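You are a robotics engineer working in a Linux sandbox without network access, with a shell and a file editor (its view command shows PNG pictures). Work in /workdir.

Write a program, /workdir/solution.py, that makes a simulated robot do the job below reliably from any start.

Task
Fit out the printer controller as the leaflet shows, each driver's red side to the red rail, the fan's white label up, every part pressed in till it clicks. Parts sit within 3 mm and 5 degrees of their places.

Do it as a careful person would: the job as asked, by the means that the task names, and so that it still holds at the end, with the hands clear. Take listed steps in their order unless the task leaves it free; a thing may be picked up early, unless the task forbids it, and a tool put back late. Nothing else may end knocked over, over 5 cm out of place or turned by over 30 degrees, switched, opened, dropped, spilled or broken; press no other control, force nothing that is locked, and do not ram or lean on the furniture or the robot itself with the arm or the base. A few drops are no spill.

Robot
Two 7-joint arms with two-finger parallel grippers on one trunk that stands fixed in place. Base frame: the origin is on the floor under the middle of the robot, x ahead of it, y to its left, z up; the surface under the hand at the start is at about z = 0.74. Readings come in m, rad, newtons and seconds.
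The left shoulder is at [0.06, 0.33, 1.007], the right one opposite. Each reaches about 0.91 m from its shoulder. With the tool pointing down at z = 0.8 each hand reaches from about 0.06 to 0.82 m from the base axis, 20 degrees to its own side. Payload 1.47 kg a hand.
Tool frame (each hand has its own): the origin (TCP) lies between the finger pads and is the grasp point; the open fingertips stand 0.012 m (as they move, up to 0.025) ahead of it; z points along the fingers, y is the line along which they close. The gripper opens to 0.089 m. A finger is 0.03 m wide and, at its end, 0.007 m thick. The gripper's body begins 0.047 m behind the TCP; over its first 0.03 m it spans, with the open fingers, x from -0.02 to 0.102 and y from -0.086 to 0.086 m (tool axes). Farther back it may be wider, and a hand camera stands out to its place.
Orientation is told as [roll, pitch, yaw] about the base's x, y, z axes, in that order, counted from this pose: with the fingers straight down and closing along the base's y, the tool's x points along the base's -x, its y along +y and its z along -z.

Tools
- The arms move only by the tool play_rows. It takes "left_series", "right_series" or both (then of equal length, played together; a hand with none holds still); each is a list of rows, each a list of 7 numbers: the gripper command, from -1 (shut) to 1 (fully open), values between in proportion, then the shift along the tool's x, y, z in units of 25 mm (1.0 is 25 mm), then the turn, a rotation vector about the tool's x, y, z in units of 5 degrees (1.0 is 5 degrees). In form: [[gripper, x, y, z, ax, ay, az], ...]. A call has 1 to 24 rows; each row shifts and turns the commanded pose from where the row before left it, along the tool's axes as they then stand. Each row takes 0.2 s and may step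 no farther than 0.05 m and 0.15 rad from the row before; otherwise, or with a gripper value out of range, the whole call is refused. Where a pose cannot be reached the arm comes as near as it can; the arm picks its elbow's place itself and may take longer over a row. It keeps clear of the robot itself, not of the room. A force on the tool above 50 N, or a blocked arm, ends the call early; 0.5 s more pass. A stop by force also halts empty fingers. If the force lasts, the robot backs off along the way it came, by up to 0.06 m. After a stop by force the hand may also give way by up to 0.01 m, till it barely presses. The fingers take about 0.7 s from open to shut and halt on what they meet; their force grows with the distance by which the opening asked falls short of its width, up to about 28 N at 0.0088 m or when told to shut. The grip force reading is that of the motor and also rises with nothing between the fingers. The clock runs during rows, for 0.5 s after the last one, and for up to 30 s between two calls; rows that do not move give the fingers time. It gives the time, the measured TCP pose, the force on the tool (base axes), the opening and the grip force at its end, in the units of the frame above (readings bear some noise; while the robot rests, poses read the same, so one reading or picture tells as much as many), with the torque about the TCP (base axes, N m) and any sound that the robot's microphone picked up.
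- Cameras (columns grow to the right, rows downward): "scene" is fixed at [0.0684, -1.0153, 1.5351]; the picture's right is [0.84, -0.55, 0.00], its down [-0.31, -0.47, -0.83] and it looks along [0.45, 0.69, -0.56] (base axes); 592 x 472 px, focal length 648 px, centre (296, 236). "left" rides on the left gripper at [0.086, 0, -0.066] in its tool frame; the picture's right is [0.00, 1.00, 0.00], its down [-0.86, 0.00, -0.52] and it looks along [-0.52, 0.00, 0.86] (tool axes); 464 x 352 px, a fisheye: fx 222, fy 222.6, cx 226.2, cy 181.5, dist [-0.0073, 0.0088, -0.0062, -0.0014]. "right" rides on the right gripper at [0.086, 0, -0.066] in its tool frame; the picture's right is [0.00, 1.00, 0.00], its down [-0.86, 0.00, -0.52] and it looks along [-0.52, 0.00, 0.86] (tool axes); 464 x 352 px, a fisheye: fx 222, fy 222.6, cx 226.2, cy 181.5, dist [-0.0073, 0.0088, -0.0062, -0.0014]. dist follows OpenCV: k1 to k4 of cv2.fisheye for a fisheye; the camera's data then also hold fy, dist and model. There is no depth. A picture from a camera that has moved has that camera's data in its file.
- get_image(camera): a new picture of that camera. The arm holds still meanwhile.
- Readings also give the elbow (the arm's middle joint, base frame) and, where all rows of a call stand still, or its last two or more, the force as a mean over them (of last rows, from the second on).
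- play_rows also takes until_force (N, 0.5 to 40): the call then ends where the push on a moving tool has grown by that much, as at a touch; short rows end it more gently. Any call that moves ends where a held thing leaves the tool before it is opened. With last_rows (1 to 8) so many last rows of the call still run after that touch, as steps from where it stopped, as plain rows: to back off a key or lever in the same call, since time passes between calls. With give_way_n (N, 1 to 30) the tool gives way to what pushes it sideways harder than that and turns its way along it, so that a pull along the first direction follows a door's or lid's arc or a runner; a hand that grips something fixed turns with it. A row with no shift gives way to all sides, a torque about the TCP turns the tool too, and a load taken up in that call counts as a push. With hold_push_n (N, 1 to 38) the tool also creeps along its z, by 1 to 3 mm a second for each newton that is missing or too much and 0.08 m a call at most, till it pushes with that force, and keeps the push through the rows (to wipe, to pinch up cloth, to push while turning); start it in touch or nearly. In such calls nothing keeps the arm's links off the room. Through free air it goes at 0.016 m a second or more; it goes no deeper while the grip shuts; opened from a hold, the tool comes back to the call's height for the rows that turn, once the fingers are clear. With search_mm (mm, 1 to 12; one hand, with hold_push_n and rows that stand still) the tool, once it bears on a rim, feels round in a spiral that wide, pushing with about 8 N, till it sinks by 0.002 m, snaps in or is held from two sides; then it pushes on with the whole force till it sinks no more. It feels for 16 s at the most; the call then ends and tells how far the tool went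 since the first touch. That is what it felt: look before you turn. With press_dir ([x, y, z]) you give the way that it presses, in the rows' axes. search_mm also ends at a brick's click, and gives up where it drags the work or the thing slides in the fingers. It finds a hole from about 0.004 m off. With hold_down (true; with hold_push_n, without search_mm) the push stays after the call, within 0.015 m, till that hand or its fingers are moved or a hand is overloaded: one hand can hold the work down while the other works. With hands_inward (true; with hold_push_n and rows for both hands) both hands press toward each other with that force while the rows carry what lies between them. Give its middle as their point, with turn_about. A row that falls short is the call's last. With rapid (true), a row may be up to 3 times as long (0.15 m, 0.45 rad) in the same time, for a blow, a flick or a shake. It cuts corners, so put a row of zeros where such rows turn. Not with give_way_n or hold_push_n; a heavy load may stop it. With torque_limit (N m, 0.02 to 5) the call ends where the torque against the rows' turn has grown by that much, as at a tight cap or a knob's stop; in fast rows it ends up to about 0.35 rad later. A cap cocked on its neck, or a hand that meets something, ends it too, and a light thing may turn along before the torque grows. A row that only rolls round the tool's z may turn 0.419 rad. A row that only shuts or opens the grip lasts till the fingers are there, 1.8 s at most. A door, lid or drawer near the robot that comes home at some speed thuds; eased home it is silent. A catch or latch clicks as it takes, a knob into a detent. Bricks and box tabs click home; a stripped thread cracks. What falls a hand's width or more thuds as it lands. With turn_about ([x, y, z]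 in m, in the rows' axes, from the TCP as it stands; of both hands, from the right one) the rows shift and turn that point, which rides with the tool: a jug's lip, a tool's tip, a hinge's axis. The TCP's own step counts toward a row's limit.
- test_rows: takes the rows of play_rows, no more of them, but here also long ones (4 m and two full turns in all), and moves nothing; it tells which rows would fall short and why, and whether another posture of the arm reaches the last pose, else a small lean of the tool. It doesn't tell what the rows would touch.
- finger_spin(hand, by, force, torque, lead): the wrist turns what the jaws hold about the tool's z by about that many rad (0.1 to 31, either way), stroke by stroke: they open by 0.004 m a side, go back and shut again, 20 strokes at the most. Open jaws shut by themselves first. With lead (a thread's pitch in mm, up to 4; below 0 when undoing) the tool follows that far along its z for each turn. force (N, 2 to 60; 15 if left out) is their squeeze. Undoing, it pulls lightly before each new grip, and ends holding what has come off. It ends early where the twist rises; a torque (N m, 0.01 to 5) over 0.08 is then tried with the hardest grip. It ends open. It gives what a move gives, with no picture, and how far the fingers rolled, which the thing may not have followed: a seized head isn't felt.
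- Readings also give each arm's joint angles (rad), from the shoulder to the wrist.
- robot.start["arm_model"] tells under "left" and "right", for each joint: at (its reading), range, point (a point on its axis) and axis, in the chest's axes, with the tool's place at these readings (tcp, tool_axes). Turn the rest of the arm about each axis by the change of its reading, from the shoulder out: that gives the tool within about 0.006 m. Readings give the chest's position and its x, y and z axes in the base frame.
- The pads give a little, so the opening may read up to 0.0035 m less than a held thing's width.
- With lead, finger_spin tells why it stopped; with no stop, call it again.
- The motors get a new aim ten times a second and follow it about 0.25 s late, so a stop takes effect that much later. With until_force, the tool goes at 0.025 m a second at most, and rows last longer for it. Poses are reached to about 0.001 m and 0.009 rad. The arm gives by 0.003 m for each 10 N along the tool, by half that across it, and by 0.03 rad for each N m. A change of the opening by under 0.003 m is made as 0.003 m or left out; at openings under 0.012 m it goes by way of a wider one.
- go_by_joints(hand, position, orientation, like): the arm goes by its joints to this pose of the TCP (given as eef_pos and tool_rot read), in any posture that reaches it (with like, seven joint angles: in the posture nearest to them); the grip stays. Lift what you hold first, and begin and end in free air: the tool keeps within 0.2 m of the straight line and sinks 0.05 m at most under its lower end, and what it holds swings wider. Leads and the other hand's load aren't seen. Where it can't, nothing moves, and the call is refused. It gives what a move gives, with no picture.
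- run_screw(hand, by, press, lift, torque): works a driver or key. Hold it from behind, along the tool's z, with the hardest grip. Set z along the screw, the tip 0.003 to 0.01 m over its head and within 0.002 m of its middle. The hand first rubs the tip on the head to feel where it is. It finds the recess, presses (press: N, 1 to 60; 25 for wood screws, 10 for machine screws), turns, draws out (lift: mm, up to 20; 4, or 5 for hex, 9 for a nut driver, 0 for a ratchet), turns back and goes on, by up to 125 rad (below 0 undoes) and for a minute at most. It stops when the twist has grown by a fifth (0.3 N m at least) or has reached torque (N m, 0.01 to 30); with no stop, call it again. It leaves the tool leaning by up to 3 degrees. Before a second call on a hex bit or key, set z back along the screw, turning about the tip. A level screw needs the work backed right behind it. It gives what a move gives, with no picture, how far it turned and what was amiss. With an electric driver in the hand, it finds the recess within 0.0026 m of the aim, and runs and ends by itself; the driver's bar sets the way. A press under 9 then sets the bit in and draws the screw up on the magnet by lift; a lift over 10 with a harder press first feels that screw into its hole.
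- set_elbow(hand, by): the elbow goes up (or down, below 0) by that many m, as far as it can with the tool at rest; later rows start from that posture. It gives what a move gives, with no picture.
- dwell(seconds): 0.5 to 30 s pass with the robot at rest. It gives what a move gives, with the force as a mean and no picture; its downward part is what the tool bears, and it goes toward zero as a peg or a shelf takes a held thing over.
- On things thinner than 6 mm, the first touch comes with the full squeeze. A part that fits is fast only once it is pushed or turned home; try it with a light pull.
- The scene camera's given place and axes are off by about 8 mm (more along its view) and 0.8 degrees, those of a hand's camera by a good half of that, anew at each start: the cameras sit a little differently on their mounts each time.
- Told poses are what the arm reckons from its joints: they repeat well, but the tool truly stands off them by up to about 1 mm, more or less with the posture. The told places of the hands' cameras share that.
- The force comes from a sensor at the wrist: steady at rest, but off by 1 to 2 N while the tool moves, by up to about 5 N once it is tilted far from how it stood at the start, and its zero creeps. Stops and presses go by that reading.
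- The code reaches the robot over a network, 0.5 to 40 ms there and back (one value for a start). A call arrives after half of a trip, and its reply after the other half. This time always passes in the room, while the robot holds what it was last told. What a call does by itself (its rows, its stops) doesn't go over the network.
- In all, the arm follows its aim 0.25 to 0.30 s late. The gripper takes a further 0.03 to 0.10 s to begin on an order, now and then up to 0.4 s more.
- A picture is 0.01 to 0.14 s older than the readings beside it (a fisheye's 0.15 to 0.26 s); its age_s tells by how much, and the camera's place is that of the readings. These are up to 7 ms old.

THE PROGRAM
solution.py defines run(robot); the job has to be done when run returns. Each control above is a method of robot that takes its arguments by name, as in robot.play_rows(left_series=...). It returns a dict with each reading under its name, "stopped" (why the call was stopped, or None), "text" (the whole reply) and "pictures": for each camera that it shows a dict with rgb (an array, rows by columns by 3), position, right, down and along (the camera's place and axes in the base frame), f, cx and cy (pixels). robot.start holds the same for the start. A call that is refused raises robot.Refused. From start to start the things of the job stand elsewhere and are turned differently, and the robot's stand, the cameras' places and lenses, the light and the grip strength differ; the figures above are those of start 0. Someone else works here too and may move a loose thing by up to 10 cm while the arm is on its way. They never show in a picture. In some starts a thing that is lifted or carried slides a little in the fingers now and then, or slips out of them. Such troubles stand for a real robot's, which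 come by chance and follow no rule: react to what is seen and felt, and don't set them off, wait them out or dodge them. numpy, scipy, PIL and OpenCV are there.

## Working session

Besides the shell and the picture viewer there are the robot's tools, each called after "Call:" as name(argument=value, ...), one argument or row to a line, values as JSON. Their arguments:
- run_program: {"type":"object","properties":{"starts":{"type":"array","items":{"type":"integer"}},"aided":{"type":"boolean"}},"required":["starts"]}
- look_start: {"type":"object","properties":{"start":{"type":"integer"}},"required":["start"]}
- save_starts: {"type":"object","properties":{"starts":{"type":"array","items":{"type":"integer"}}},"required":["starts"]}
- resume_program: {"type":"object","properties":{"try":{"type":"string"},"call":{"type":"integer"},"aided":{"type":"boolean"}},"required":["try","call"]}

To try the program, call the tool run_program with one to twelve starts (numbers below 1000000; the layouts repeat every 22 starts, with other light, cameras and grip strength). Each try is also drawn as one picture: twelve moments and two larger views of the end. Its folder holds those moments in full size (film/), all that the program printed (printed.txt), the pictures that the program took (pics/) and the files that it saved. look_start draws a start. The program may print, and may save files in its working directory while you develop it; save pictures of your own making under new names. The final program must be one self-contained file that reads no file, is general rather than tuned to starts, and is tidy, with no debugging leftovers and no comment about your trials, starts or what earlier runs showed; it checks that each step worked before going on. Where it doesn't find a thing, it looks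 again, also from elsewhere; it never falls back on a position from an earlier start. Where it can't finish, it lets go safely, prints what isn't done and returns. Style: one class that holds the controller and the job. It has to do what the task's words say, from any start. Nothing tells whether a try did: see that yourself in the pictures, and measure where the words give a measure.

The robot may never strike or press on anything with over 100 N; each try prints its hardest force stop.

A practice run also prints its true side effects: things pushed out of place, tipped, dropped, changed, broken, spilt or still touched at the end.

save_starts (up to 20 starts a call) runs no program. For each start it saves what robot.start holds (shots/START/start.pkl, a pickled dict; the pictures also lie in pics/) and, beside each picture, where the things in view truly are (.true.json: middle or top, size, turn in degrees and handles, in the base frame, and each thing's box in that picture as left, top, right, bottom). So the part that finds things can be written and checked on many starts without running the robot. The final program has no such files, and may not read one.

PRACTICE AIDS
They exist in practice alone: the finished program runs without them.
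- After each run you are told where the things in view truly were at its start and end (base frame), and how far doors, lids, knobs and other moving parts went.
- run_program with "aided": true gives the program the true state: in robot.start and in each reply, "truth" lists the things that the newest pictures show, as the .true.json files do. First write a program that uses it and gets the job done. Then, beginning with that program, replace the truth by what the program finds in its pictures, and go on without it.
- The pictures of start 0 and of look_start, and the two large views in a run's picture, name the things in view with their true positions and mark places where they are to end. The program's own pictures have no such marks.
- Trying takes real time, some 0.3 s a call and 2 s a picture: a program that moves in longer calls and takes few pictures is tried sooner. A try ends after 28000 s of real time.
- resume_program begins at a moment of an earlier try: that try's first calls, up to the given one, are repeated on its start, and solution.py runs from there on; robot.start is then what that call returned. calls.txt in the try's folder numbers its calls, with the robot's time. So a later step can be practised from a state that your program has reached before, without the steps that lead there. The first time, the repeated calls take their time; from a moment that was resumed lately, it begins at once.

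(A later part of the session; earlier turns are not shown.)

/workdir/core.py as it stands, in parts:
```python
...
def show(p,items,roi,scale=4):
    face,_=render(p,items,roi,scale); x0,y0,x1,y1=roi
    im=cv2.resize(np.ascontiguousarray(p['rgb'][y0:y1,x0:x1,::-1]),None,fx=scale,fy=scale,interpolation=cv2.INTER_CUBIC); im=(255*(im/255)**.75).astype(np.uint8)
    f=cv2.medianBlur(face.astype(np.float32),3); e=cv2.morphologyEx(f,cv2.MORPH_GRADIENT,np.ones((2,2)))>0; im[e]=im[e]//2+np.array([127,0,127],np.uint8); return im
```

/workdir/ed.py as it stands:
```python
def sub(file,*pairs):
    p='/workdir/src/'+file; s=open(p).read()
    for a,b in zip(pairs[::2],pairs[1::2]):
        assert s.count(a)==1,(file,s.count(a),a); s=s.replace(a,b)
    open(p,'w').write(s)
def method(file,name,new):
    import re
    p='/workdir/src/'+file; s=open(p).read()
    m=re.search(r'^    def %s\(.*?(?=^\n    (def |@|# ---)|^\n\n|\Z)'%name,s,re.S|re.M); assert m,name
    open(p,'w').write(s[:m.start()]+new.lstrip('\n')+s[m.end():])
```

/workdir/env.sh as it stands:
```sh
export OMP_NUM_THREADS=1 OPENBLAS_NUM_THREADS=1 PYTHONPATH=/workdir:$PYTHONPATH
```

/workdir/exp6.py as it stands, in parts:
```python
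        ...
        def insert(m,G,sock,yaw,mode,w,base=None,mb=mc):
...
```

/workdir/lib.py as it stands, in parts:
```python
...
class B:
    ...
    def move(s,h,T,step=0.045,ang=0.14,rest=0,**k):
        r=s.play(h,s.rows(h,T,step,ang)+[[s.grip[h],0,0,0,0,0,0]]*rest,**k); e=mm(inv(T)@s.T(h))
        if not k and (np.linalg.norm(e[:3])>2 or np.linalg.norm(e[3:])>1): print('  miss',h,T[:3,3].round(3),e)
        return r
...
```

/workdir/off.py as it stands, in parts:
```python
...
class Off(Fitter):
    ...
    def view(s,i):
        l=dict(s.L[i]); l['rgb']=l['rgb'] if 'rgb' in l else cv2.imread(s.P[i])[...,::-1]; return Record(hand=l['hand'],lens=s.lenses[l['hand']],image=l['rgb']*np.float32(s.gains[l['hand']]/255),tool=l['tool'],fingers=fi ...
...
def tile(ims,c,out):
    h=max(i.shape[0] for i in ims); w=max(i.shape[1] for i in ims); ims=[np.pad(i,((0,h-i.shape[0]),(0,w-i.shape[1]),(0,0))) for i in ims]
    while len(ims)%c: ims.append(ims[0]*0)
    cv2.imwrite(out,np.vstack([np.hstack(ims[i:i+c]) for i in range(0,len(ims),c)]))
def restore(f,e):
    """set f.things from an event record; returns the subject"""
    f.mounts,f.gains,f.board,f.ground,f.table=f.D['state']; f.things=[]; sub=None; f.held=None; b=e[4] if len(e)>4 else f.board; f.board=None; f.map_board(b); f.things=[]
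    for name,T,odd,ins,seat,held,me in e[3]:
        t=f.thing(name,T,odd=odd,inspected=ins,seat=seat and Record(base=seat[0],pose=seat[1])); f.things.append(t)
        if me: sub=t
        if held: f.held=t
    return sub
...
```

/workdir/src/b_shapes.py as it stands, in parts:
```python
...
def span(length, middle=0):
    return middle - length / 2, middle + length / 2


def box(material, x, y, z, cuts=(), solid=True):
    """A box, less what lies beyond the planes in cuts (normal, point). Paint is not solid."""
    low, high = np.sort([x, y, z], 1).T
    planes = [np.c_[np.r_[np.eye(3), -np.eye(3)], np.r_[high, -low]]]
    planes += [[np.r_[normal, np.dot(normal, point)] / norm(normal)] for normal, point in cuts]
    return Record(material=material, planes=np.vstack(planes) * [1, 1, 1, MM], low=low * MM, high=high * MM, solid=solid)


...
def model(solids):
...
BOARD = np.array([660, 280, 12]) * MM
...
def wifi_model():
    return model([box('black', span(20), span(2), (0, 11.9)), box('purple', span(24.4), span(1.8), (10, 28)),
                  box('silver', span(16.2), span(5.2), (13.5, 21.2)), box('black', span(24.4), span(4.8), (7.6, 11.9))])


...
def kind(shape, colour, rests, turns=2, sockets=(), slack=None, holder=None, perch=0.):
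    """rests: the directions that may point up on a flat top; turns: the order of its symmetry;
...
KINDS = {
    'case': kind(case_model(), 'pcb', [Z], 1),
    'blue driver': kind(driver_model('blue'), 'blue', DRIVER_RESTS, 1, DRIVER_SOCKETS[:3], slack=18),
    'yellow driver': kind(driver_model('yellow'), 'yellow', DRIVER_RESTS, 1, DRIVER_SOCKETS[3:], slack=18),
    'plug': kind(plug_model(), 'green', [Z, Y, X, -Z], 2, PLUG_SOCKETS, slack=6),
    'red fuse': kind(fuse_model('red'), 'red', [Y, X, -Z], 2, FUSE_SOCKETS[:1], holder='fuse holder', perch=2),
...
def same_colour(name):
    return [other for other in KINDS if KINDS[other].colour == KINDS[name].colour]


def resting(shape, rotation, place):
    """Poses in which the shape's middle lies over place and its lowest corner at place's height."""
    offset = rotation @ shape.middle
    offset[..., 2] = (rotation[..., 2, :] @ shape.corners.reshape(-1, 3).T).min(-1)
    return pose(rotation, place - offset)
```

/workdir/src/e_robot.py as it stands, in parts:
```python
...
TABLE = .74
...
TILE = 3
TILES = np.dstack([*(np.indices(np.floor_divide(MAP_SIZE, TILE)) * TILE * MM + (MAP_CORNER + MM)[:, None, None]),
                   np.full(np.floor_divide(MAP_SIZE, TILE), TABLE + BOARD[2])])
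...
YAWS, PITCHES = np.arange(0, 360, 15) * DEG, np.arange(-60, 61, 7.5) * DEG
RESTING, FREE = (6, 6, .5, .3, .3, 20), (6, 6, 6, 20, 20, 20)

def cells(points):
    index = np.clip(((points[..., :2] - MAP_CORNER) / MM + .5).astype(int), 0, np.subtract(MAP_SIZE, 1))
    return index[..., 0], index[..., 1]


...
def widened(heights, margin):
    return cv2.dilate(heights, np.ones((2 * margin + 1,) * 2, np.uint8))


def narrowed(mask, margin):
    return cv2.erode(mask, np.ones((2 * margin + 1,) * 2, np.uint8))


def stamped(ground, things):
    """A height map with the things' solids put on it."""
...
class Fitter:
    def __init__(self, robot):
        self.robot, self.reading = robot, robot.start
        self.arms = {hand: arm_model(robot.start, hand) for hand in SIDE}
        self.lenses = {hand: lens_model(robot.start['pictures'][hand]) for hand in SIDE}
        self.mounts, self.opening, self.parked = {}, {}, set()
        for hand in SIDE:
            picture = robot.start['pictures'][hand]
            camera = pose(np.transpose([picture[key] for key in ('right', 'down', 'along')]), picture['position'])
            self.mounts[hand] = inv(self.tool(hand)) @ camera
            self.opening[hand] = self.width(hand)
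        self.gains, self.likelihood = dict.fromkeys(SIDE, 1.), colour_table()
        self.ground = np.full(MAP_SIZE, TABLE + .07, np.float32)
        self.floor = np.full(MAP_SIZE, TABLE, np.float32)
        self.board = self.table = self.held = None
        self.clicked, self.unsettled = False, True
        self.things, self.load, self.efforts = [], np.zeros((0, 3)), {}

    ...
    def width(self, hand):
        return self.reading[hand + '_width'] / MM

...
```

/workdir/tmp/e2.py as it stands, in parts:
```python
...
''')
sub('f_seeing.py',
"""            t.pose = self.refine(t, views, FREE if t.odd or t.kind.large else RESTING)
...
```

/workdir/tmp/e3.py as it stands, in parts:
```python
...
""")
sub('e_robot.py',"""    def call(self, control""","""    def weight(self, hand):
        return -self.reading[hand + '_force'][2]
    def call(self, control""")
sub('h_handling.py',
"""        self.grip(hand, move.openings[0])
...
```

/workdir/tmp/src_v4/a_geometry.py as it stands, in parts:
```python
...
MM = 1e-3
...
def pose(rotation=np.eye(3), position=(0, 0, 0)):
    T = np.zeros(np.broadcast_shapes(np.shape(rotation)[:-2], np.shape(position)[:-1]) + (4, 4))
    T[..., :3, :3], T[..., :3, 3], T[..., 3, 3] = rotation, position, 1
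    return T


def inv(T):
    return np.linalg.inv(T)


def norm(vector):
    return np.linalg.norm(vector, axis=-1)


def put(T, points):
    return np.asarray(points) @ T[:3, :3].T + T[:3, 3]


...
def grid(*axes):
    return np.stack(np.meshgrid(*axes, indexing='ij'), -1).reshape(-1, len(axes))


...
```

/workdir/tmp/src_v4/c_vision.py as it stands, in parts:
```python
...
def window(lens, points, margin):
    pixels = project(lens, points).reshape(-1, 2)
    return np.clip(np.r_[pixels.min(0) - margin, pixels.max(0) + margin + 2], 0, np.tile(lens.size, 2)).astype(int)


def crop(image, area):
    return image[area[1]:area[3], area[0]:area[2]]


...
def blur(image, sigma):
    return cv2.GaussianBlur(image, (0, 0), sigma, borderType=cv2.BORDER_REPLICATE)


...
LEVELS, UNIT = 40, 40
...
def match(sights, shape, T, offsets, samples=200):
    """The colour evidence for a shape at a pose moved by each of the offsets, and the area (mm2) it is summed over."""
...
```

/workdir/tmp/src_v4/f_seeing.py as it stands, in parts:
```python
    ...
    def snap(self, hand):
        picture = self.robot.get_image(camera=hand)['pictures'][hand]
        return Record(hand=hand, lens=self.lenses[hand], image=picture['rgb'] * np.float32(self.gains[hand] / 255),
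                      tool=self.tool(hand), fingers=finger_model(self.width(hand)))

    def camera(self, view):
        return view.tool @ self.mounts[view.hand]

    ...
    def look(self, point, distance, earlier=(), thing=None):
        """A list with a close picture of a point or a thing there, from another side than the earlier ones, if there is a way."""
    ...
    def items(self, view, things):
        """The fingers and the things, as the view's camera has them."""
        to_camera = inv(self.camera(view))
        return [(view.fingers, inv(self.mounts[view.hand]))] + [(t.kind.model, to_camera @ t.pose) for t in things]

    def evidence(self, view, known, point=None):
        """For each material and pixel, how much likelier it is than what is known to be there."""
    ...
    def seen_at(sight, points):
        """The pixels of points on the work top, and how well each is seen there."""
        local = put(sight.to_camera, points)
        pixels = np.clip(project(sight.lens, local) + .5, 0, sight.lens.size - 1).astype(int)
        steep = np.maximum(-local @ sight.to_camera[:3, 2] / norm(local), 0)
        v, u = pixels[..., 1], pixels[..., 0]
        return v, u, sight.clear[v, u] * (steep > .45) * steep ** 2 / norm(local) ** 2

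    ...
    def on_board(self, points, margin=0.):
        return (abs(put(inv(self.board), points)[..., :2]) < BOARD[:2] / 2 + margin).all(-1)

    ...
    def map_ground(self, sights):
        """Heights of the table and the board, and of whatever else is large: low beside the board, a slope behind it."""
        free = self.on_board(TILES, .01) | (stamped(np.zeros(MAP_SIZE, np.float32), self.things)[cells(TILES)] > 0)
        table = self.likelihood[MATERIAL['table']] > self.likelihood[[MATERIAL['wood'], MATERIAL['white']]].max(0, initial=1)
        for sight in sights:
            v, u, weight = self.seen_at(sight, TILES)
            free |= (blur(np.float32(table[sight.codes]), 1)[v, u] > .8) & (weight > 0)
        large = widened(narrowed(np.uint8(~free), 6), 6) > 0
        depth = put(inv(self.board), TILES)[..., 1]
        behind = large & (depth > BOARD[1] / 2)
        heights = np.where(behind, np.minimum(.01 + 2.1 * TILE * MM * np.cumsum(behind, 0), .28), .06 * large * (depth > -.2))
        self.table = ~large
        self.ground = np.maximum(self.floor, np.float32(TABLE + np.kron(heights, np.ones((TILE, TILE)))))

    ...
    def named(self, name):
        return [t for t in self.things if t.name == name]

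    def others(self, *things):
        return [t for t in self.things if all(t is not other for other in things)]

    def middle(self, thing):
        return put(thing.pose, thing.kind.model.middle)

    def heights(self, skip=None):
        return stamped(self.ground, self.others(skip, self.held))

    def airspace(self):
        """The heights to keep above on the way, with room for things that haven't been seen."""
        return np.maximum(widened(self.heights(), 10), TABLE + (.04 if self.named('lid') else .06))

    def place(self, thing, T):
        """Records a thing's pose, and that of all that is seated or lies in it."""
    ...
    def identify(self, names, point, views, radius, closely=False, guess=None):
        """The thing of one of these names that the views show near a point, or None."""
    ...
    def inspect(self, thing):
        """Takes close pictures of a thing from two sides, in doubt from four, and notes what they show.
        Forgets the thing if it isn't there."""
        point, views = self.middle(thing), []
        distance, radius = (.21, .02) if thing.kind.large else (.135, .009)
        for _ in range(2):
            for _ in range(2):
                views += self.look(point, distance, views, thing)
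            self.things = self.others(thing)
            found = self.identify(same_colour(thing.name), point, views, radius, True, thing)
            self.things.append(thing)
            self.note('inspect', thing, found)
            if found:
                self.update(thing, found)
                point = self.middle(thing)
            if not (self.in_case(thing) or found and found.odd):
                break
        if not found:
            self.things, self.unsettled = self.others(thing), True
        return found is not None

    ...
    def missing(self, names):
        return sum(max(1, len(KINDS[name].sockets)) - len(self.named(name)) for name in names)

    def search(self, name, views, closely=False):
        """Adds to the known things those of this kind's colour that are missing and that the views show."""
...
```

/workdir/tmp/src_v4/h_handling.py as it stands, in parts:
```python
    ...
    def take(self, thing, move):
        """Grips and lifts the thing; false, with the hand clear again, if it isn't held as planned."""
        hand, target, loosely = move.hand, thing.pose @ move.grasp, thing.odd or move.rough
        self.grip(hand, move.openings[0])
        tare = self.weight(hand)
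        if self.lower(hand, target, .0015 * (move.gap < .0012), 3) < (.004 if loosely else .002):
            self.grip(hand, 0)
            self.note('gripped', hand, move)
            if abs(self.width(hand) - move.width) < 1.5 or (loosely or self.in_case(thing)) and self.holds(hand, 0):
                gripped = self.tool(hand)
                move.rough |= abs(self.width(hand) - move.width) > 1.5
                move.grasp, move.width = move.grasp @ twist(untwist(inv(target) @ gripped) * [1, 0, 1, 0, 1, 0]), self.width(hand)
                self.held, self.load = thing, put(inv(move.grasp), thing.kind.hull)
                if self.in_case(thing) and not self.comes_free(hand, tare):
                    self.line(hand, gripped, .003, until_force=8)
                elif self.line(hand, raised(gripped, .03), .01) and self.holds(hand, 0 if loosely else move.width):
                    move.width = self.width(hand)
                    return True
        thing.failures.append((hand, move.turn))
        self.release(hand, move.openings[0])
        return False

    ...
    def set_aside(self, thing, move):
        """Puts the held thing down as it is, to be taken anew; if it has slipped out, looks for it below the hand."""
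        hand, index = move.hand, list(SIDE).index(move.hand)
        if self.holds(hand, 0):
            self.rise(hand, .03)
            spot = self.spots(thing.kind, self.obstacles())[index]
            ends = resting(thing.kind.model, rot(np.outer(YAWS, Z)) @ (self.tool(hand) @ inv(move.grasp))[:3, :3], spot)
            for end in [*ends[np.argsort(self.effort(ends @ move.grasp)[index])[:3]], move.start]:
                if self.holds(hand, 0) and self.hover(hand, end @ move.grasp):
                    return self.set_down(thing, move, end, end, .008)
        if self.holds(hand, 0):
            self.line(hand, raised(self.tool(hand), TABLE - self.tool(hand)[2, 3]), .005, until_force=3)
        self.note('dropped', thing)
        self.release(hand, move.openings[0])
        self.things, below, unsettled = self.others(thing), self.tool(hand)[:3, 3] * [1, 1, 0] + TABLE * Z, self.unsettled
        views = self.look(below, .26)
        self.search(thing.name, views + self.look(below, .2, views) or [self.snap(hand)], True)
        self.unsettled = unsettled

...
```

```bash
cd /workdir; cat tmp/tm.py; grep -n 'DRILL fan' -A28 runs/021_start221/log.txt | cut -c1-170 | head -60
```

```text
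from off import *
ims=[]
for s in sys.argv[1:]:
    f=Off('runs/%s/log.pkl'%s); f.mounts,f.gains,f.board,f.ground,f.table=f.D['state']
    V=[f.view(i) for i in range(8)]; S=[f.evidence(v,[]) for v in V]
    im=np.dstack([f.mosaic(S,[v.image[...,c] for v in V]) for c in (2,1,0)]); im=(255*np.clip(im,0,1)**.8).astype(np.uint8)
    e=cv2.morphologyEx(np.uint8(f.table),cv2.MORPH_GRADIENT,np.ones((2,2)))>0; im[e]=(255,0,255); im[~f.table]=im[~f.table]*.7+np.array([0,0,60])
    im=np.ascontiguousarray(im[::-1,::-1]); cv2.putText(im,s,(2,12),0,.45,(255,255,255))
    for x,y in ((.267,-.536),(.177,-.608),(.2,-.71),(.222,-.618)): cv2.circle(im,(int(500-(y+.75)/.003),int(350-(x-.1)/.003)),3,(0,255,255),-1)
    ims.append(im)
tile(ims,2,'tmp/show.png')
619:[1588/235] DRILL fan [ 0.8 11.6  0. ]
620-[1588/235] SET ASIDE fan w0.0
621-[1588/235] DROPPED fan
622-[1599/238] inspect fan NOT FOUND at [605.  19. 757.] | 0:t0:c30 -1473:t179:c30 -2107:t0:c30 -3583:t179:c30 -3773:t8
623-[1610/240] inspect fan NOT FOUND at [605.  19. 757.] | 0:t0:c30 -1473:t179:c30 -2107:t0:c30 -3583:t179:c30 -3773:t8
624-[1610/240] inspect fan NOT FOUND at [632.  37. 757.] | 0:t0:c30 -1473:t179:c30 -2107:t0:c30 -3583:t179:c30 -3773:t8
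625-[1610/240] inspect fan NOT FOUND at [632.  37. 757.] | 0:t0:c30 -1473:t179:c30 -2107:t0:c30 -3583:t179:c30 -3773:t8
626-[1610/240] inspect fan NOT FOUND at [617. -11. 757.] | 0:t0:c30 -1473:t179:c30 -2107:t0:c30 -3583:t179:c30 -3773:t8
627-[1610/240] inspect fan NOT FOUND at [617. -11. 757.] | 0:t0:c30 -1473:t179:c30 -2107:t0:c30 -3583:t179:c30 -3773:t8
628-[1610/240] OVERVIEW
629-[1645/248]    STOP go_by_joints stopped (right hand): the force on the tool passed its limit at 60 N (the readings are from after the stop); the commanded pose is now
630-[1645/248]    TRAVEL FAILED right [ 242.5 -536.4  820.5] [120 -15   0] at [ 266.9 -535.8  829.7] [122 -13   1]
631-[1647/248]    TRAVEL FAILED right [ 246.8 -535.2  820.5] [100 -15   0] at [ 254.1 -542.7  830.1] [100 -14   0]
632-[1654/250] inspect fan NOT FOUND at [ 248. -548.  757.] | o0:t111:c-34 o-10:t125:c-24 o-200:t122:c-34 -247:t90:c-27 -3
633-[1663/252] inspect fan NOT FOUND at [311.  28. 757.] | 0:t179:c-18 -102:t89:c-39 -116:t90:c-39 -131:t89:c-39 -311:t
634-[1670/253]    TRAVEL FAILED right [ 281.4 -488.4  805.6] [-80  15   0] at [ 285.1 -490.7  811.5] [-80  14  -2]
635-[1674/254] inspect fan NOT FOUND at [ 275. -446.  757.] | o0:t118:c-16 o-114:t92:c-20 o-116:t98:c-17 o-392:t114:c-26 -
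636-[1674/254] survey 
637-     plug@[617  54 775] t0 s2.8 TRUE[-0.6  0.4 -0.1] t1 
638-     plug@[617  27 775] t0 s2.7 TRUE[-0.9  0.4 -0.2] t0 
639-     red fuse@[615  -3 773] t0 s2.8 TRUE[-0.2  0.5 -0.2] t0 
640-     blue fuse@[642   6 766] t90 s1.5 TRUE[-0.7  1.5  0.5] t90 
641-     wifi module@[641 -31 777] t0 s1.3 TRUE[-0.5  0.2  0.2] t0 
642-     case@[644  21 763] t0 s1.5 TRUE[-1.   0.2  0.6] t0 
643-     lid@[644  21 789] t0 s2.0 TRUE[-0.9  0.1  0.8] t0 
644-     plug holder@[ 735 -118  756] t0 s1.0  
645-     plug holder@[ 735 -168  756] t0 s1.0  
646-     plug holder@[ 734 -218  756] t0 s1.0  
647-     fuse holder@[609 149 756] t0 s1.0  
--
688:[1803/273] DRILL fan [23.  24.4  0. ]
689-[1803/273] SET ASIDE fan w0.0
690-[1803/273] DROPPED fan
691-[1814/276] inspect fan NOT FOUND at [599. -14. 757.] | o0:t143:c3 o-263:t29:c1 o-372:t150:c3 o-522:t66:c6 o-588:t48
692-[1825/278] inspect fan NOT FOUND at [599. -14. 757.] | o0:t145:c2 o-62:t47:c3 o-65:t50:c3 o-138:t32:c0 o-491:t148:c
693-[1825/278] inspect fan NOT FOUND at [623. -38. 757.] | o0:t145:c2 o-62:t47:c3 o-65:t50:c3 o-138:t32:c0 o-491:t148:c
694-[1825/278] inspect fan NOT FOUND at [623. -38. 757.] | o0:t145:c2 o-62:t47:c3 o-65:t50:c3 o-138:t32:c0 o-491:t148:c
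695-[1828/278]    TRAVEL FAILED left [601.7 -25.9 838. ] [60  0  0] at [603.8 -27.9 844.2] [60  0 -1]
696-[1835/280] inspect fan NOT FOUND at [587. -44. 757.] | 
697-[1835/280] OVERVIEW
698-[1871/288]    STOP play_rows stopped in row 2 (right hand): the force on the tool passed its limit at 60 N (the readings are from after the stop); the commanded pose 
699-[1871/288]    TRAVEL FAILED right [ 251.5 -548.4  820.5] [120 -15   0] at [ 268.7 -546.3  824.8] [121 -14   2]
700-[1873/288]    STOP play_rows stopped in row 3 (right hand): the force on the tool passed its limit at 54 N (the readings are from after the stop); the commanded pose 
701-[1873/288]    TRAVEL FAILED right [ 255.8 -547.2  820.5] [100 -15   0] at [ 267.8 -553.9  833. ] [101 -14   1]
702-[1880/290] inspect fan NOT FOUND at [ 257. -560.  757.] | o0:t118:c-26 o-9:t108:c-39 -47:t89:c-48 -63:t89:c-24 -109:t8
703-[1888/292] inspect fan NOT FOUND at [ 275. -449.  757.] | o0:t91:c-20 o-42:t92:c-21 o-221:t113:c-16 o-378:t114:c-13 -4
704-[1898/294] inspect fan NOT FOUND at [ 302. -236.  757.] | 0:t89:c-18 -162:t89:c-18 o-171:t104:c-9 o-227:t136:c-7 -298:
705-[1898/294] survey 
706-     plug@[617  54 775] t0 s2.8 TRUE[-0.6  0.4 -0.1] t1 
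707-     plug@[617  27 775] t0 s2.7 TRUE[-0.9  0.4 -0.2] t0 
708-     red fuse@[615  -3 773] t0 s2.8 TRUE[-0.2  0.5 -0.2] t0 
709-     blue fuse@[642   6 766] t90 s1.5 TRUE[-0.7  1.5  0.5] t90 
710-     wifi module@[641 -31 777] t0 s1.3 TRUE[-0.5  0.2  0.2] t0 
711-     case@[644  21 763] t0 s1.5 TRUE[-1.   0.2  0.6] t0 
712-     lid@[644  21 789] t0 s2.0 TRUE[-0.9  0.1  0.8] t0 
713-     plug holder@[ 735 -118  756] t0 s1.0  
714-     plug holder@[ 735 -168  756] t0 s1.0  
715-     plug holder@[ 734 -218  756] t0 s1.0  
716-     fuse holder@[609 149 756] t0 s1.0  
```

```bash
cd /workdir; . ./env.sh; cat > tmp/th.py <<'E'
# heat peaks after each drop:  th.py RUN [name]
import sys; sys.path.insert(0,'/workdir')
from off import *
import re
for d in sorted(glob.glob('/workdir/runs/%s*'%sys.argv[1])):
    f=Off(d+'/log.pkl'); f.note=lambda *a:None
    for l in open(d+'/log.txt'):
        m=re.match(r'\[(\d+)/(\d+)\] DROPPED (.*)',l)
        if not m or len(sys.argv)>2 and sys.argv[2] not in m[3]: continue
        n,p,name=int(m[1]),int(m[2]),m[3]
        e=[e for e in f.D['ev'] if e[1]<=n][-1]; t=restore(f,e)
        c=[t for t in f.named(name) if not t.seat or t.kind.large]; f.things=f.others(t if t is not None and t.name==name else c[0]); f.held=None
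        views=[f.view(i) for i in (p,p+1)]
        tr=[k for i in range(p,min(p+12,len(f.L))) for k in f.L[i]['truth'] or [] if 'size' in k and name.split()[-1].replace('module','wifi') in k['name'].replace('lid fan','fan')]
        tr=[k for k in tr if not any(norm(f.middle(t)-k['centre'])<.004 for t in f.things)]
        pk=[]
        f.inspect=lambda t: pk.append(f.middle(t)) and False
        below=f.L[p-1]['tool'][:3,3]*[1,1,0]+TABLE*Z
        try: f.search(name,views,True,below)
        except TypeError: f.search(name,views,True)
        print(d[-3:],p,name,(np.array(tr[0]['centre'])*1e3).round() if tr else '?','below',(below[:2]*1e3).round(),[tuple(((q-tr[0]['centre'])*1e3).round().astype(int).tolist()) if tr else q for q in pk],flush=True)
E
python tmp/th.py 021_start239
```

```text
239 13 blue driver [ 814. -276.  748.] below [ 745. -358.] [(4, -8, 10), (-14, -11, 10), (7, 10, 10)]
239 84 plug [ 397. -194.  746.] below [ 397. -238.] [(4, 0, 12), (4, 18, 12), (-14, 3, 12)]
239 102 red fuse [ 600. -115.  765.] below [554.  39.] [(8, -1, -9), (8, -19, -9), (-10, -4, -9)]
239 167 blue fuse [ 611. -161.  770.] below [553.  89.] [(6, -6, -14), (6, 21, -14), (9, -24, -14)]
239 186 wifi module [571.  22. 766.] below [554. 145.] [(-20, 123, -5), (49, -75, -5), (70, -66, -5)]
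239 268 lid [ 616. -112.  792.] below [684. 140.] [(13, -19, -23), (34, 65, -23), (-50, 41, -23)]
239 279 lid [520. -48. 783.] below [386. 242.] [(1, -2, -14), (1, -89, -14), (22, 82, -14)]
239 291 fan [740. -90. 762.] below [ 402. -239.] [(3, 1, -5), (33, -11, -5), (6, -32, -5)]
239 309 fan [ 711. -111.  762.] below [737. -93.] [(5, 1, -5), (23, -26, -5), (-25, -11, -5)]
239 314 fan [567. -39. 809.] below [ 709. -111.] [(-7, -44, -52), (-298, 82, -52), (20, -26, -52)]
```

```bash
cd /workdir; . ./env.sh; cat > tmp/v1.py <<'E'
import sys; sys.path.insert(0,'/workdir')
from off import *
f=Off('runs/%s/log.pkl'%sys.argv[1]); f.mounts,f.gains,f.board,f.ground,f.table=f.D['state']
ims=[]
for i in map(int,sys.argv[2:]):
    v=f.view(i); im=(255*np.clip(v.image[...,::-1],0,1)**.8).astype(np.uint8).copy(); cv2.putText(im,str(i),(2,12),0,.45,(255,255,255)); ims.append(im)
    print(i,[(k['name'],k['centre'],k['tilt']) for k in f.L[i]['truth'] if 'size' in k and os.environ.get('N','wifi') in k['name']])
tile(ims,3,'tmp/show.png')
E
python tmp/v1.py 021_start239 186 187 198 200 201 202
```

```text
186 [('wifi module', [0.571, 0.022, 0.766], 180)]
187 [('wifi module', [0.571, 0.022, 0.766], 180)]
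198 [('wifi module', [0.571, 0.022, 0.766], 180)]
200 [('wifi module', [0.571, 0.022, 0.766], 180)]
201 [('wifi module', [0.571, 0.022, 0.766], 180)]
202 [('wifi module', [0.571, 0.022, 0.766], 180)]
```

View /workdir/tmp/show.png

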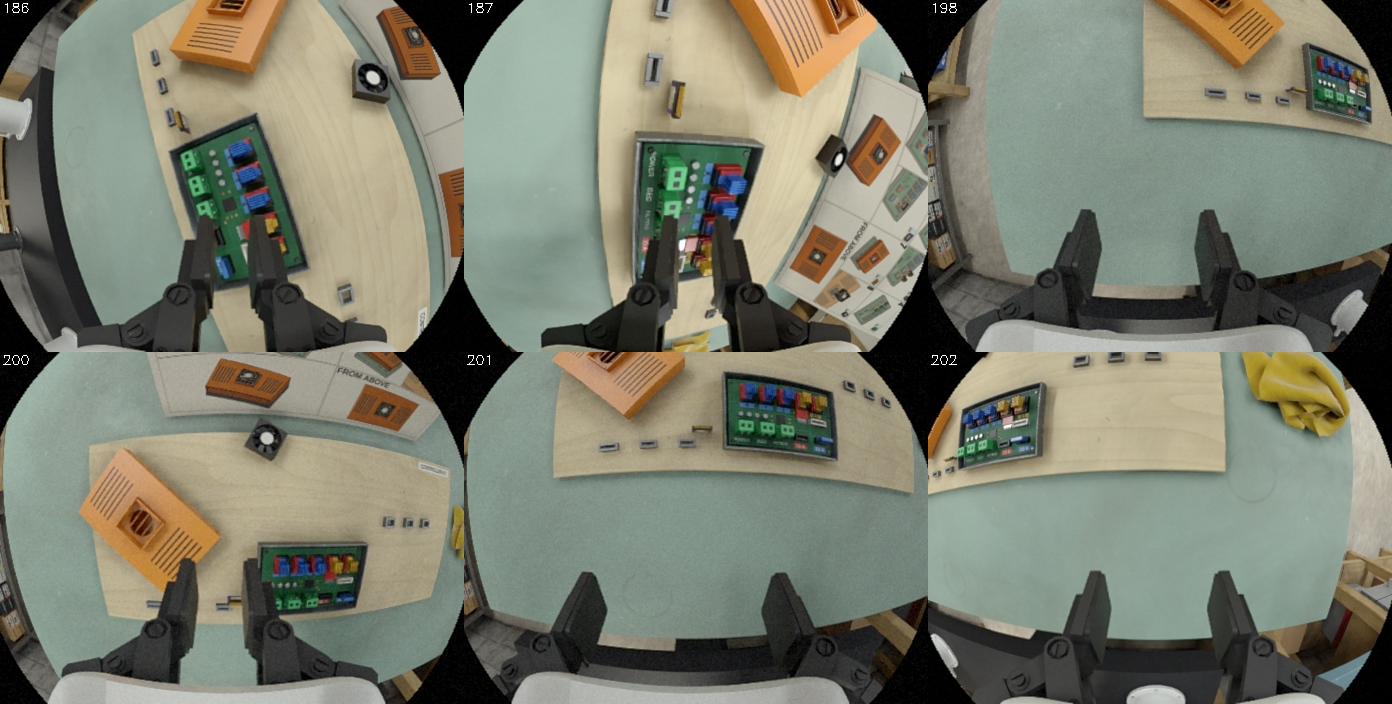

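```bash
cd /workdir; . ./env.sh; cat > tmp/v2.py <<'E'
import sys; sys.path.insert(0,'/workdir')
from off import *
ims=[]
for a in sys.argv[1:]:
    r,ids=a.split(':'); f=Off('runs/%s/log.pkl'%r); f.mounts,f.gains,f.board,f.ground,f.table=f.D['state']
    for i in map(int,ids.split(',')):
        v=f.view(i); k=[k for k in f.L[i]['truth'] if 'size' in k and os.environ.get('N','wifi') in k['name']][0]
        ar=window(v.lens,put(inv(f.camera(v)),k['centre']+grid(*[(-1,1)]*3)*float(os.environ.get('R',.018))),2)
        im=cv2.resize(np.ascontiguousarray(crop(v.image,ar)[...,::-1]),(300,300),interpolation=cv2.INTER_CUBIC); im=(255*np.clip(im,0,1)**.8).astype(np.uint8); cv2.putText(im,a[-12:]+' '+str(i),(2,12),0,.45,(255,255,255)); ims.append(im)
tile(ims,4,'tmp/show.png')
E
grep -h 'inspect wifi module' runs/021_start2{21,24,25,27,28}/log.txt | cut -c1-110 | head -30
```

```text
[1285/194] inspect wifi module(odd)@[611 255 770] t1 s1.3 TRUE[-0.4  0.9  3.2] t0 | o0:t1:c46 o-144:t5:c30 -25
[1295/196] inspect wifi module@[612 254 767] t0 s1.1 TRUE[0.8 0.1 0.4] t0 | 0:t0:c45 o-51:t2:c45
[1328/201] inspect wifi module(odd)@[629 -23 771] t64 s1.6 TRUE[-0.6 -1.   1. ] t66 | o0:t64:c40 o-306:t69:c32
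[1336/203] inspect wifi module(odd)@[629 -23 771] t64 s1.5 TRUE[-0.5 -0.9  1.2] t66 | o0:t64:c40 o-150:t73:c33
[1391/209] inspect wifi module@[611 254 767] t0 s1.3 TRUE[-0.4 -0.4  0.3] t0 | o0:t0:c49 -15:t0:c47
[974/131] inspect wifi module@[554 245 767] t0 s1.1 TRUE[ 0.  -0.1  0.1] t0 | 0:t0:c45 o-6:t1:c45
[1006/136] inspect wifi module@[570 -35 785] t89 s0.8 TRUE[-1.  -0.8 -1. ] t90 | 0:t89:c39 o-482:t109:c25 o-56
[1017/138] inspect wifi module@[571 -34 786] t89 s0.7 TRUE[ 0.1 -0.4 -0.4] t90 | o0:t89:c46 -38:t89:c43 o-96:t
[1051/142] inspect wifi module(odd)@[539 245 757] t104 s0.8 TRUE[0.9 0.2 0.5] t108 | o0:t104:c34 o-2:t105:c34 
[1059/144] inspect wifi module(odd)@[539 245 758] t107 s0.7 TRUE[ 0.7 -0.2  1.2] t108 | o0:t107:c39 o-27:t104:
[1088/148] inspect wifi module@[401 241 743] t90 s0.4 TRUE[ 0.3 -0.  -0.2] t90 | o0:t90:c52 o-20:t94:c50 -20:t
[1119/153] inspect wifi module(odd)@[840 101 756] t139 s2.1 TRUE[ 49.4 -25.8  -7.7] t90 | o0:t139:c24 o-1:t155
[1127/155] inspect wifi module(odd)@[839 100 760] t156 s1.5 TRUE[ 47.9 -26.7  -3.7] t90 | o0:t156:c22 o-4:t145
[1134/157] inspect wifi module NOT FOUND at [617.   4. 761.] | o0:t74:c-5
[1142/159] inspect wifi module NOT FOUND at [617.   4. 761.] | o0:t155:c9 o-183:t76:c-4
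[1150/161] inspect wifi module(odd)@[646  82 766] t141 s1.5 TRUE[-145.2  -44.9    2.5] t90 | o0:t125:c7 o-3:t1
[1158/163] inspect wifi module(odd)@[647  80 766] t161 s0.4 TRUE[-143.9  -47.1    1.6] t90 | o0:t161:c19
[1166/165] inspect wifi module NOT FOUND at [839. 100. 760.] | o0:t151:c5 o-58:t142:c9
[1210/175] inspect wifi module@[791 126 764] t90 s0.6 TRUE[-0.2 -0.7  0.3] t90 | 0:t90:c32 o-211:t86:c21
[1265/181] inspect wifi module@[400 241 754] t0 s1.6 TRUE[ 0.3 -0.3  0.1] t0 | 0:t0:c56 o-56:t1:c56
[1050/148] inspect wifi module@[504 195 767] t0 s1.6 TRUE[0.2 0.  0.1] t0 | 0:t0:c31 o-24:t0:c31
[1083/153] inspect wifi module(odd)@[549  -4 771] t64 s1.0 TRUE[ 1.  -0.2  0.8] t65 | o0:t64:c48 o-68:t65:c44 
[1094/155] inspect wifi module(odd)@[549  -4 771] t64 s1.3 TRUE[ 1.2 -0.1  1.1] t65 | o0:t64:c48 o-147:t73:c39
[1124/159] inspect wifi module@[ 386 -239  743] t89 s0.7 TRUE[ 0.2 -0.1 -0.2] t90 | o0:t88:c47 o-17:t92:c45 -3
[1154/163] inspect wifi module@[502 195 767] t0 s0.9 TRUE[-2.1 -0.3  0.2] t0 | o0:t1:c45 -7:t0:c45
[1376/210] inspect wifi module@[504 195 767] t0 s1.5 TRUE[ 0.3 -0.5 -0. ] t0 | 0:t0:c40 o-84:t2:c41
[1409/215] inspect wifi module@[524 -94 773] t89 s0.8 TRUE[-0.1 -1.2  0.1] t90 | 0:t89:c43 o-44:t87:c41 o-81:t
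[1417/217] inspect wifi module@[524 -94 773] t89 s0.6 TRUE[ 0.2 -1.2  0.1] t90 | 0:t89:c42 o-17:t86:c42 o-43:t
[1447/221] inspect wifi module@[387 242 743] t89 s0.6 TRUE[ 0.7 -0.1 -0.3] t90 | 0:t89:c44 o-14:t88:c46 o-14:t
[1227/171] inspect wifi module@[604 195 767] t0 s1.5 TRUE[-0.2 -0.4  0. ] t0 | 0:t0:c51 o-56:t1:c49
```

```bash
cd /workdir; . ./env.sh; python tmp/v2.py 021_start239:187 021_start221:199,200 021_start224:134,135,146,147,174 021_start225:151,157,219,220
```

```text
Traceback (most recent call last):
  File "/workdir/tmp/v2.py", line 9, in <module>
    im=cv2.resize(np.ascontiguousarray(crop(v.image,ar)[...,::-1]),(300,300),interpolation=cv2.INTER_CUBIC); im=(255*np.clip(im,0,1)**.8).astype(np.uint8); cv2.putText(im,a[-12:]+' '+str(i),(2,12),0,.45,(255,255,255)); ims.append(im)
cv2.error: OpenCV(4.12.0) /io/opencv/modules/imgproc/src/resize.cpp:4208: error: (-215:Assertion failed) !ssize.empty() in function 'resize'
```

View /workdir/tmp/show.png

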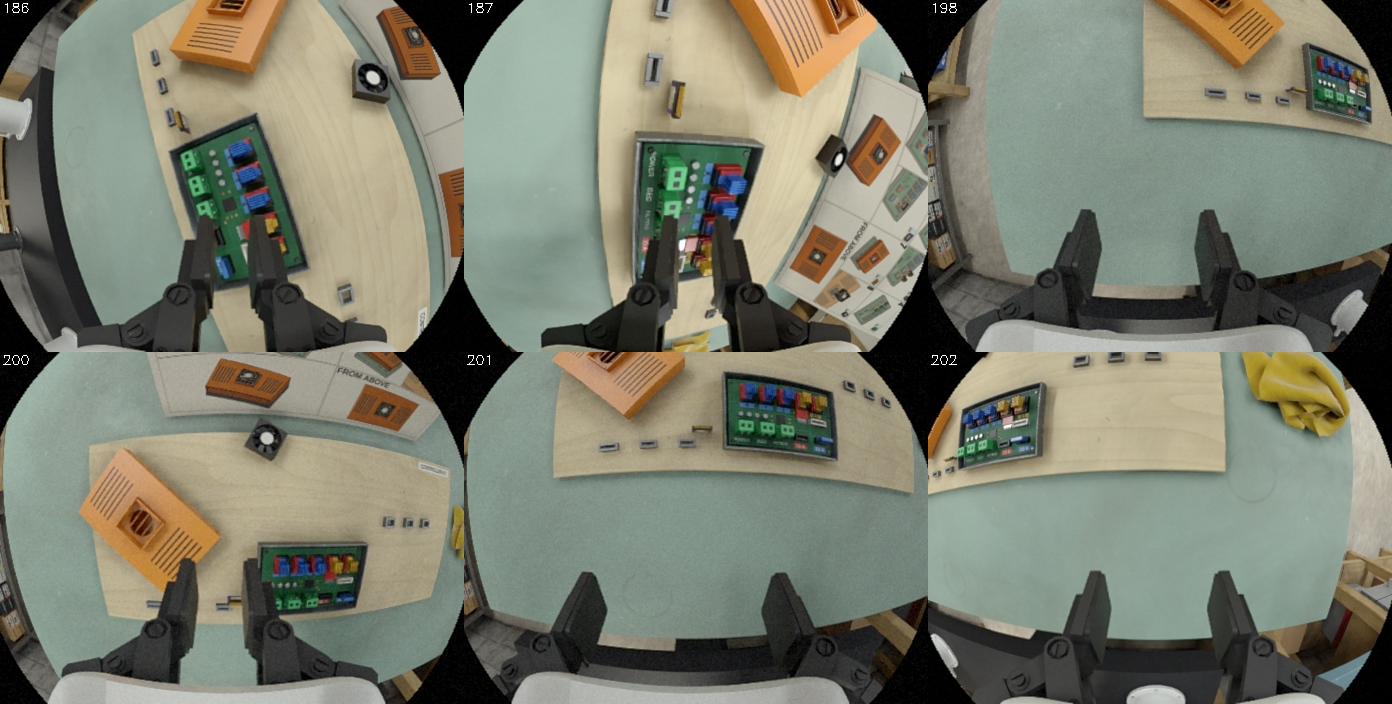

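```bash
cd /workdir; . ./env.sh; sed -i 's/^        im=cv2.resize/        if min(ar[2:]-ar[:2])<5: continue\n        im=cv2.resize/' tmp/v2.py; python tmp/v2.py 021_start239:187 021_start221:199,200 021_start224:134,135,146,147,174 021_start225:151,157,219,220
```

```text
(no output)
```

View /workdir/tmp/show.png

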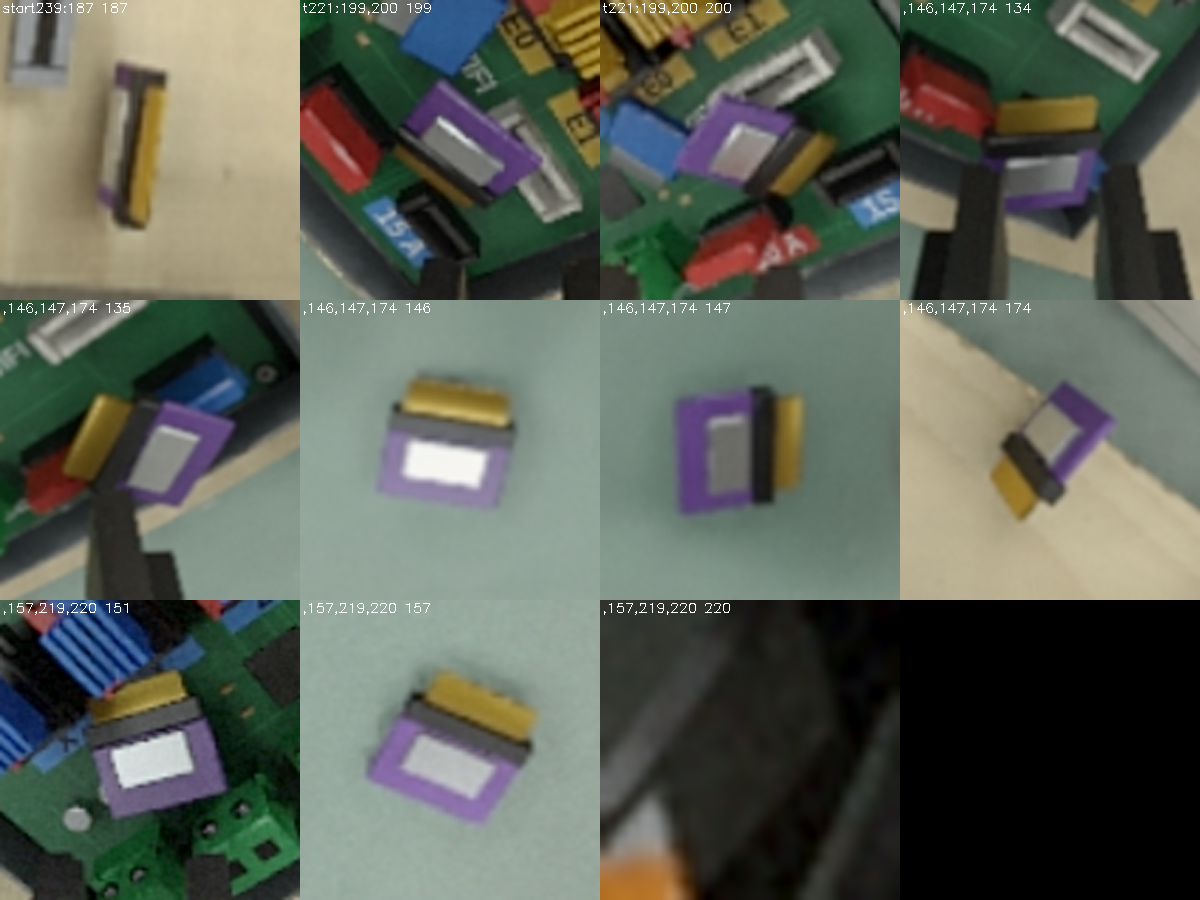

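```bash
cd /workdir; . ./env.sh; cat > tmp/e5.py <<'E'
import sys; sys.path.insert(0,'/workdir')
from ed import *
sub('b_shapes.py',"box('black', span(20), span(2), (0, 11.9))","box('yellow', span(20), span(2), (0, 11.9))")
sub('e_robot.py',"self.clicked, self.unsettled = False, True","self.clicked, self.unsettled, self.astray = False, True, 0.")
method('f_seeing.py','mosaic','''
    def mosaic(self, sights, layers, tiles=TILES):
        """The layers of several pictures, laid over the tiles of the work top."""
        total, weights = 0, 1e-6
        for sight, layer in zip(sights, layers):
            v, u, weight = self.seen_at(sight, tiles)
            total, weights = total + weight * layer[v, u], weights + weight
        return np.float32(total / weights)
''')
sub('f_seeing.py','''        depth = put(inv(self.board), TILES)[..., 1]
        behind''','''        aside, depth, _ = put(inv(self.board), TILES).transpose(2, 0, 1)
        behind''',
'''        self.table = ~large
''','''        heights = np.maximum(heights, .2 * (abs(aside) > .57))
        self.table = np.where(depth > -.2, ~large, narrowed(np.uint8(~large), 6) > 0) & (abs(aside) < .53)
''',
'''whatever else is large: low beside the board, a slope behind it."""''','''whatever else is large: low beside the board, a slope behind it,
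        and high beyond the table's ends."""''',
'''        return np.maximum(widened(self.heights(), 10), TABLE + (.04 if self.named('lid') else .06))
''','''        heights = widened(self.heights(), 10)
        return np.maximum(heights, np.minimum(heights, TABLE + .08) + self.astray).clip(TABLE + (.04 if self.named('lid') else .06))
''',
"(.21, .02) if thing.kind.large else (.135, .009)","(.21, .02) if thing.kind.large else (.135, max(.009, .3 * thing.kind.model.size[0]))")
method('f_seeing.py','search','''
    def search(self, name, views, closely=False, near=None):
        """Adds to the known things those of this kind's colour that are missing and that the views show."""
        kind, names = KINDS[name], same_colour(name)
        count = self.missing(names)
        if count <= 0:
            return
        size = kind.model.size[:2].min()
        sights = [self.evidence(view, self.things) for view in views]
        likeliest = self.likelihood > self.likelihood.max(0) - 1
        shares = {**dict.fromkeys(kind.model.materials, MINOR * closely), kind.colour: 1}
        layers = [np.max([np.maximum(sight.evidence[k], 0) * likeliest[k, sight.codes] * share / UNIT for k, share in shares.items()], 0)
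                  for sight in sights]
        tiles = TILES.copy()
        tiles[..., 2] = stamped(self.floor, [t for t in self.things if t.kind.large])[cells(TILES)] + .007
        heat = blur(self.mosaic(sights, layers, tiles), max(size, .02) / 3 / (TILE * MM))
        heat *= (put(inv(self.board), TILES)[..., 1] < BOARD[1] / 2 + .04) & self.on_board(TILES, .35 if closely else .2)
        if not kind.large:
            heat *= narrowed(np.uint8(self.table), 2)
        for holder in self.named(kind.holder):
            heat[norm(TILES - holder.pose[:3, 3]) < .003] += .3 * (name == 'wifi module')
        if near is not None:
            heat /= 1 + (norm(TILES - near) / .2) ** 2
        for point in self.vain:
            heat[norm(tiles - point) < .015] *= .5
        found = []
        for _ in range(count + 2):
            point = tiles.reshape(-1, 3)[heat.argmax()]
            if heat.max() < (.04 if closely else .15) or closely and sum(t.clarity > .25 for t in found) == count:
                break
            heat[norm((tiles - point)[..., :2]) < max(.018, .8 * size)] = 0
            if closely:
                thing = self.thing(name, resting(kind.model, np.eye(3), point - .007 * Z), odd=True)
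            else:
                thing = self.identify(names, point, views, max(.012, .3 * size))
            if thing and (not closely or self.inspect(thing)):
                found.append(thing)
                self.things = self.others(thing) + [thing]
                self.place(thing, thing.pose)
            elif closely:
                self.vain.append(point)
        self.things = self.others(*sorted(found, key=lambda t: -t.score * t.clarity)[count:])
''')
sub('e_robot.py',"self.things, self.load, self.efforts = [], np.zeros((0, 3)), {}","self.things, self.vain, self.load, self.efforts = [], [], np.zeros((0, 3)), {}",
"RESTING, FREE =","MINOR = .3\nRESTING, FREE =")
sub('h_handling.py','''        views = self.look(below, .26)
        self.search(thing.name, views + self.look(below, .2, views) or [self.snap(hand)], True)
''','''        self.astray = min(thing.kind.model.size.max(), .045)
        views = self.look(below, .26)
        self.search(thing.name, views + self.look(below, .2, views) or [self.snap(hand)], True, below)
''',
'''                    move.width = self.width(hand)
                    return True''','''                    move.width, self.astray, self.vain = self.width(hand), 0., []
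                    return True''')
E
python tmp/e5.py
cat > tmp/th.py <<'E'
# heat peaks after each drop:  th.py RUN [name]
import sys; sys.path.insert(0,'/workdir')
import off
from off import *
import re
for a in sys.argv[1:]:
  for d in sorted(glob.glob('/workdir/runs/%s*'%a)):
    f=Off(d+'/log.pkl'); f.note=lambda *a:None
    for l in open(d+'/log.txt'):
        m=re.match(r'\[(\d+)/(\d+)\] DROPPED (.*)',l)
        if not m: continue
        n,p,name=int(m[1]),int(m[2]),m[3]
        e=[e for e in f.D['ev'] if e[1]<=n][-1]; t=restore(f,e)
        c=[t for t in f.named(name) if not t.seat or t.kind.large]; f.things=f.others(t if t is not None and t.name==name else c[0]); f.held=None
        views=[f.view(i) for i in (p,p+1)]
        tr=[k for i in range(p,min(p+12,len(f.L))) for k in f.L[i]['truth'] or [] if 'size' in k and name.split()[-1].replace('module','wifi') in k['name'].replace('lid fan','fan')]
        tr=[k for k in tr if not any(norm(f.middle(t)-k['centre'])<.004 for t in f.things if t.name!='case')]
        C=f.camera(views[0]); r=C[:3,:3]@[0,-.12,.993]; below=C[:3,3]+r*(TABLE-C[2,3])/r[2]; out=[]
        for off.MINOR in (0,.2,.4):
            pk=[]; f.vain=[]
            f.inspect=lambda t: pk.append(f.middle(t)) and False
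            f.search(name,views,True,below)
            out.append(' '.join('%3.0f'%(norm((q-tr[0]['centre'])[:2])*1e3) for q in pk[:3]).ljust(11) if tr else '?')
        print(d[-3:],'%3d'%p,name.ljust(13),'d%3.0f z%.0f'%(norm((below-tr[0]['centre'])[:2])*1e3,tr[0]['centre'][2]*1e3) if tr else '',' | '.join(out),flush=True)
E
timeout 570 ./two.sh tmp/th.py 021_start22{1,4,5,7,8,9} 021_start23{2,3,5,6,9} 021_start240 > tmp/th.txt; wc -l tmp/th.txt; awk '{k=$0; sub(/.*z[0-9]+ /,"",k); split(k,a,"|"); bad=0; for(i=1;i<=3;i++){split(a[i],b," "); if(b[1]>15||b[1]=="")bad=1}; if(bad)print}' tmp/th.txt
```

```text
96 tmp/th.txt
221 215 lid           d 52 z789  32  58  65 |  32  58  65 |  32  58  65
224 149 wifi module   d226 z764 264 204  34 | 266 204  34 | 266  34 204
224 187 lid           d 44 z796  19  69 106 |  19  68 105 |  19  68 105
224 230 fan           d 25 z820  17  17  35 |  15  19  34 |  15  19  37
225 180 lid           d 52 z790  25  63  70 |  25  62  81 |  25  62  81
225 190 fan           d 18 z820  21  26  13 |  21  26  13 |  18  33  15
225 238 fan           d107 z778  16  40  22 |  16  40  22 |  16  40  22
227 230 lid           d 22 z789  22  68  87 |  22  68  87 |  22  68  87
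227 244 lid           d  8 z772  20  71  70 |  20  71  70 |  17  73  72
228 221 lid           d 25 z776  18  69 104 |  18  69 104 |  18  69 104
229 152 wifi module   d195 z743  13 303     |  13 305 244 | 305  13 244
229 191 lid           d 23 z788  19  69 101 |  19  69 101 |  19  69 101
229 209 fan           d304 z760 333 406 298 | 333 406 298 | 333 406 298
232 172 lid           d 14 z792  28  58 114 |  32  55 118 |  32  55 118
233 133 lid           d 20 z798  37  50  82 |  34  53 116 |  34  53 116
233 144 lid           d 17 z789  25  62  79 |  21  65  78 |  21  65  78
235 171 lid           d 11 z791  23 103  65 |  23 103  65 |  23 103  65
235 181 fan           d261 z762 191 326     | 191 326 432 | 191 432 464
236 226 lid           d 83 z794  43  44  75 |  43  44  72 |  43  44  72
236 237 lid           d 34 z792  26  68 104 |  26  68 104 |  26  68 104
239 186 wifi module   d 60 z766 123 121  81 | 123 121   9 |  85   9 100
240 198 lid           d 51 z799  29  69  75 |  29  69  75 |  32  64  68
240 209 lid           d 41 z790  28  60  72 |  28  60  72 |  28  60  72
240 227 fan           d 53 z816  16  18  24 |  16  18  24 |  13  21  33
```

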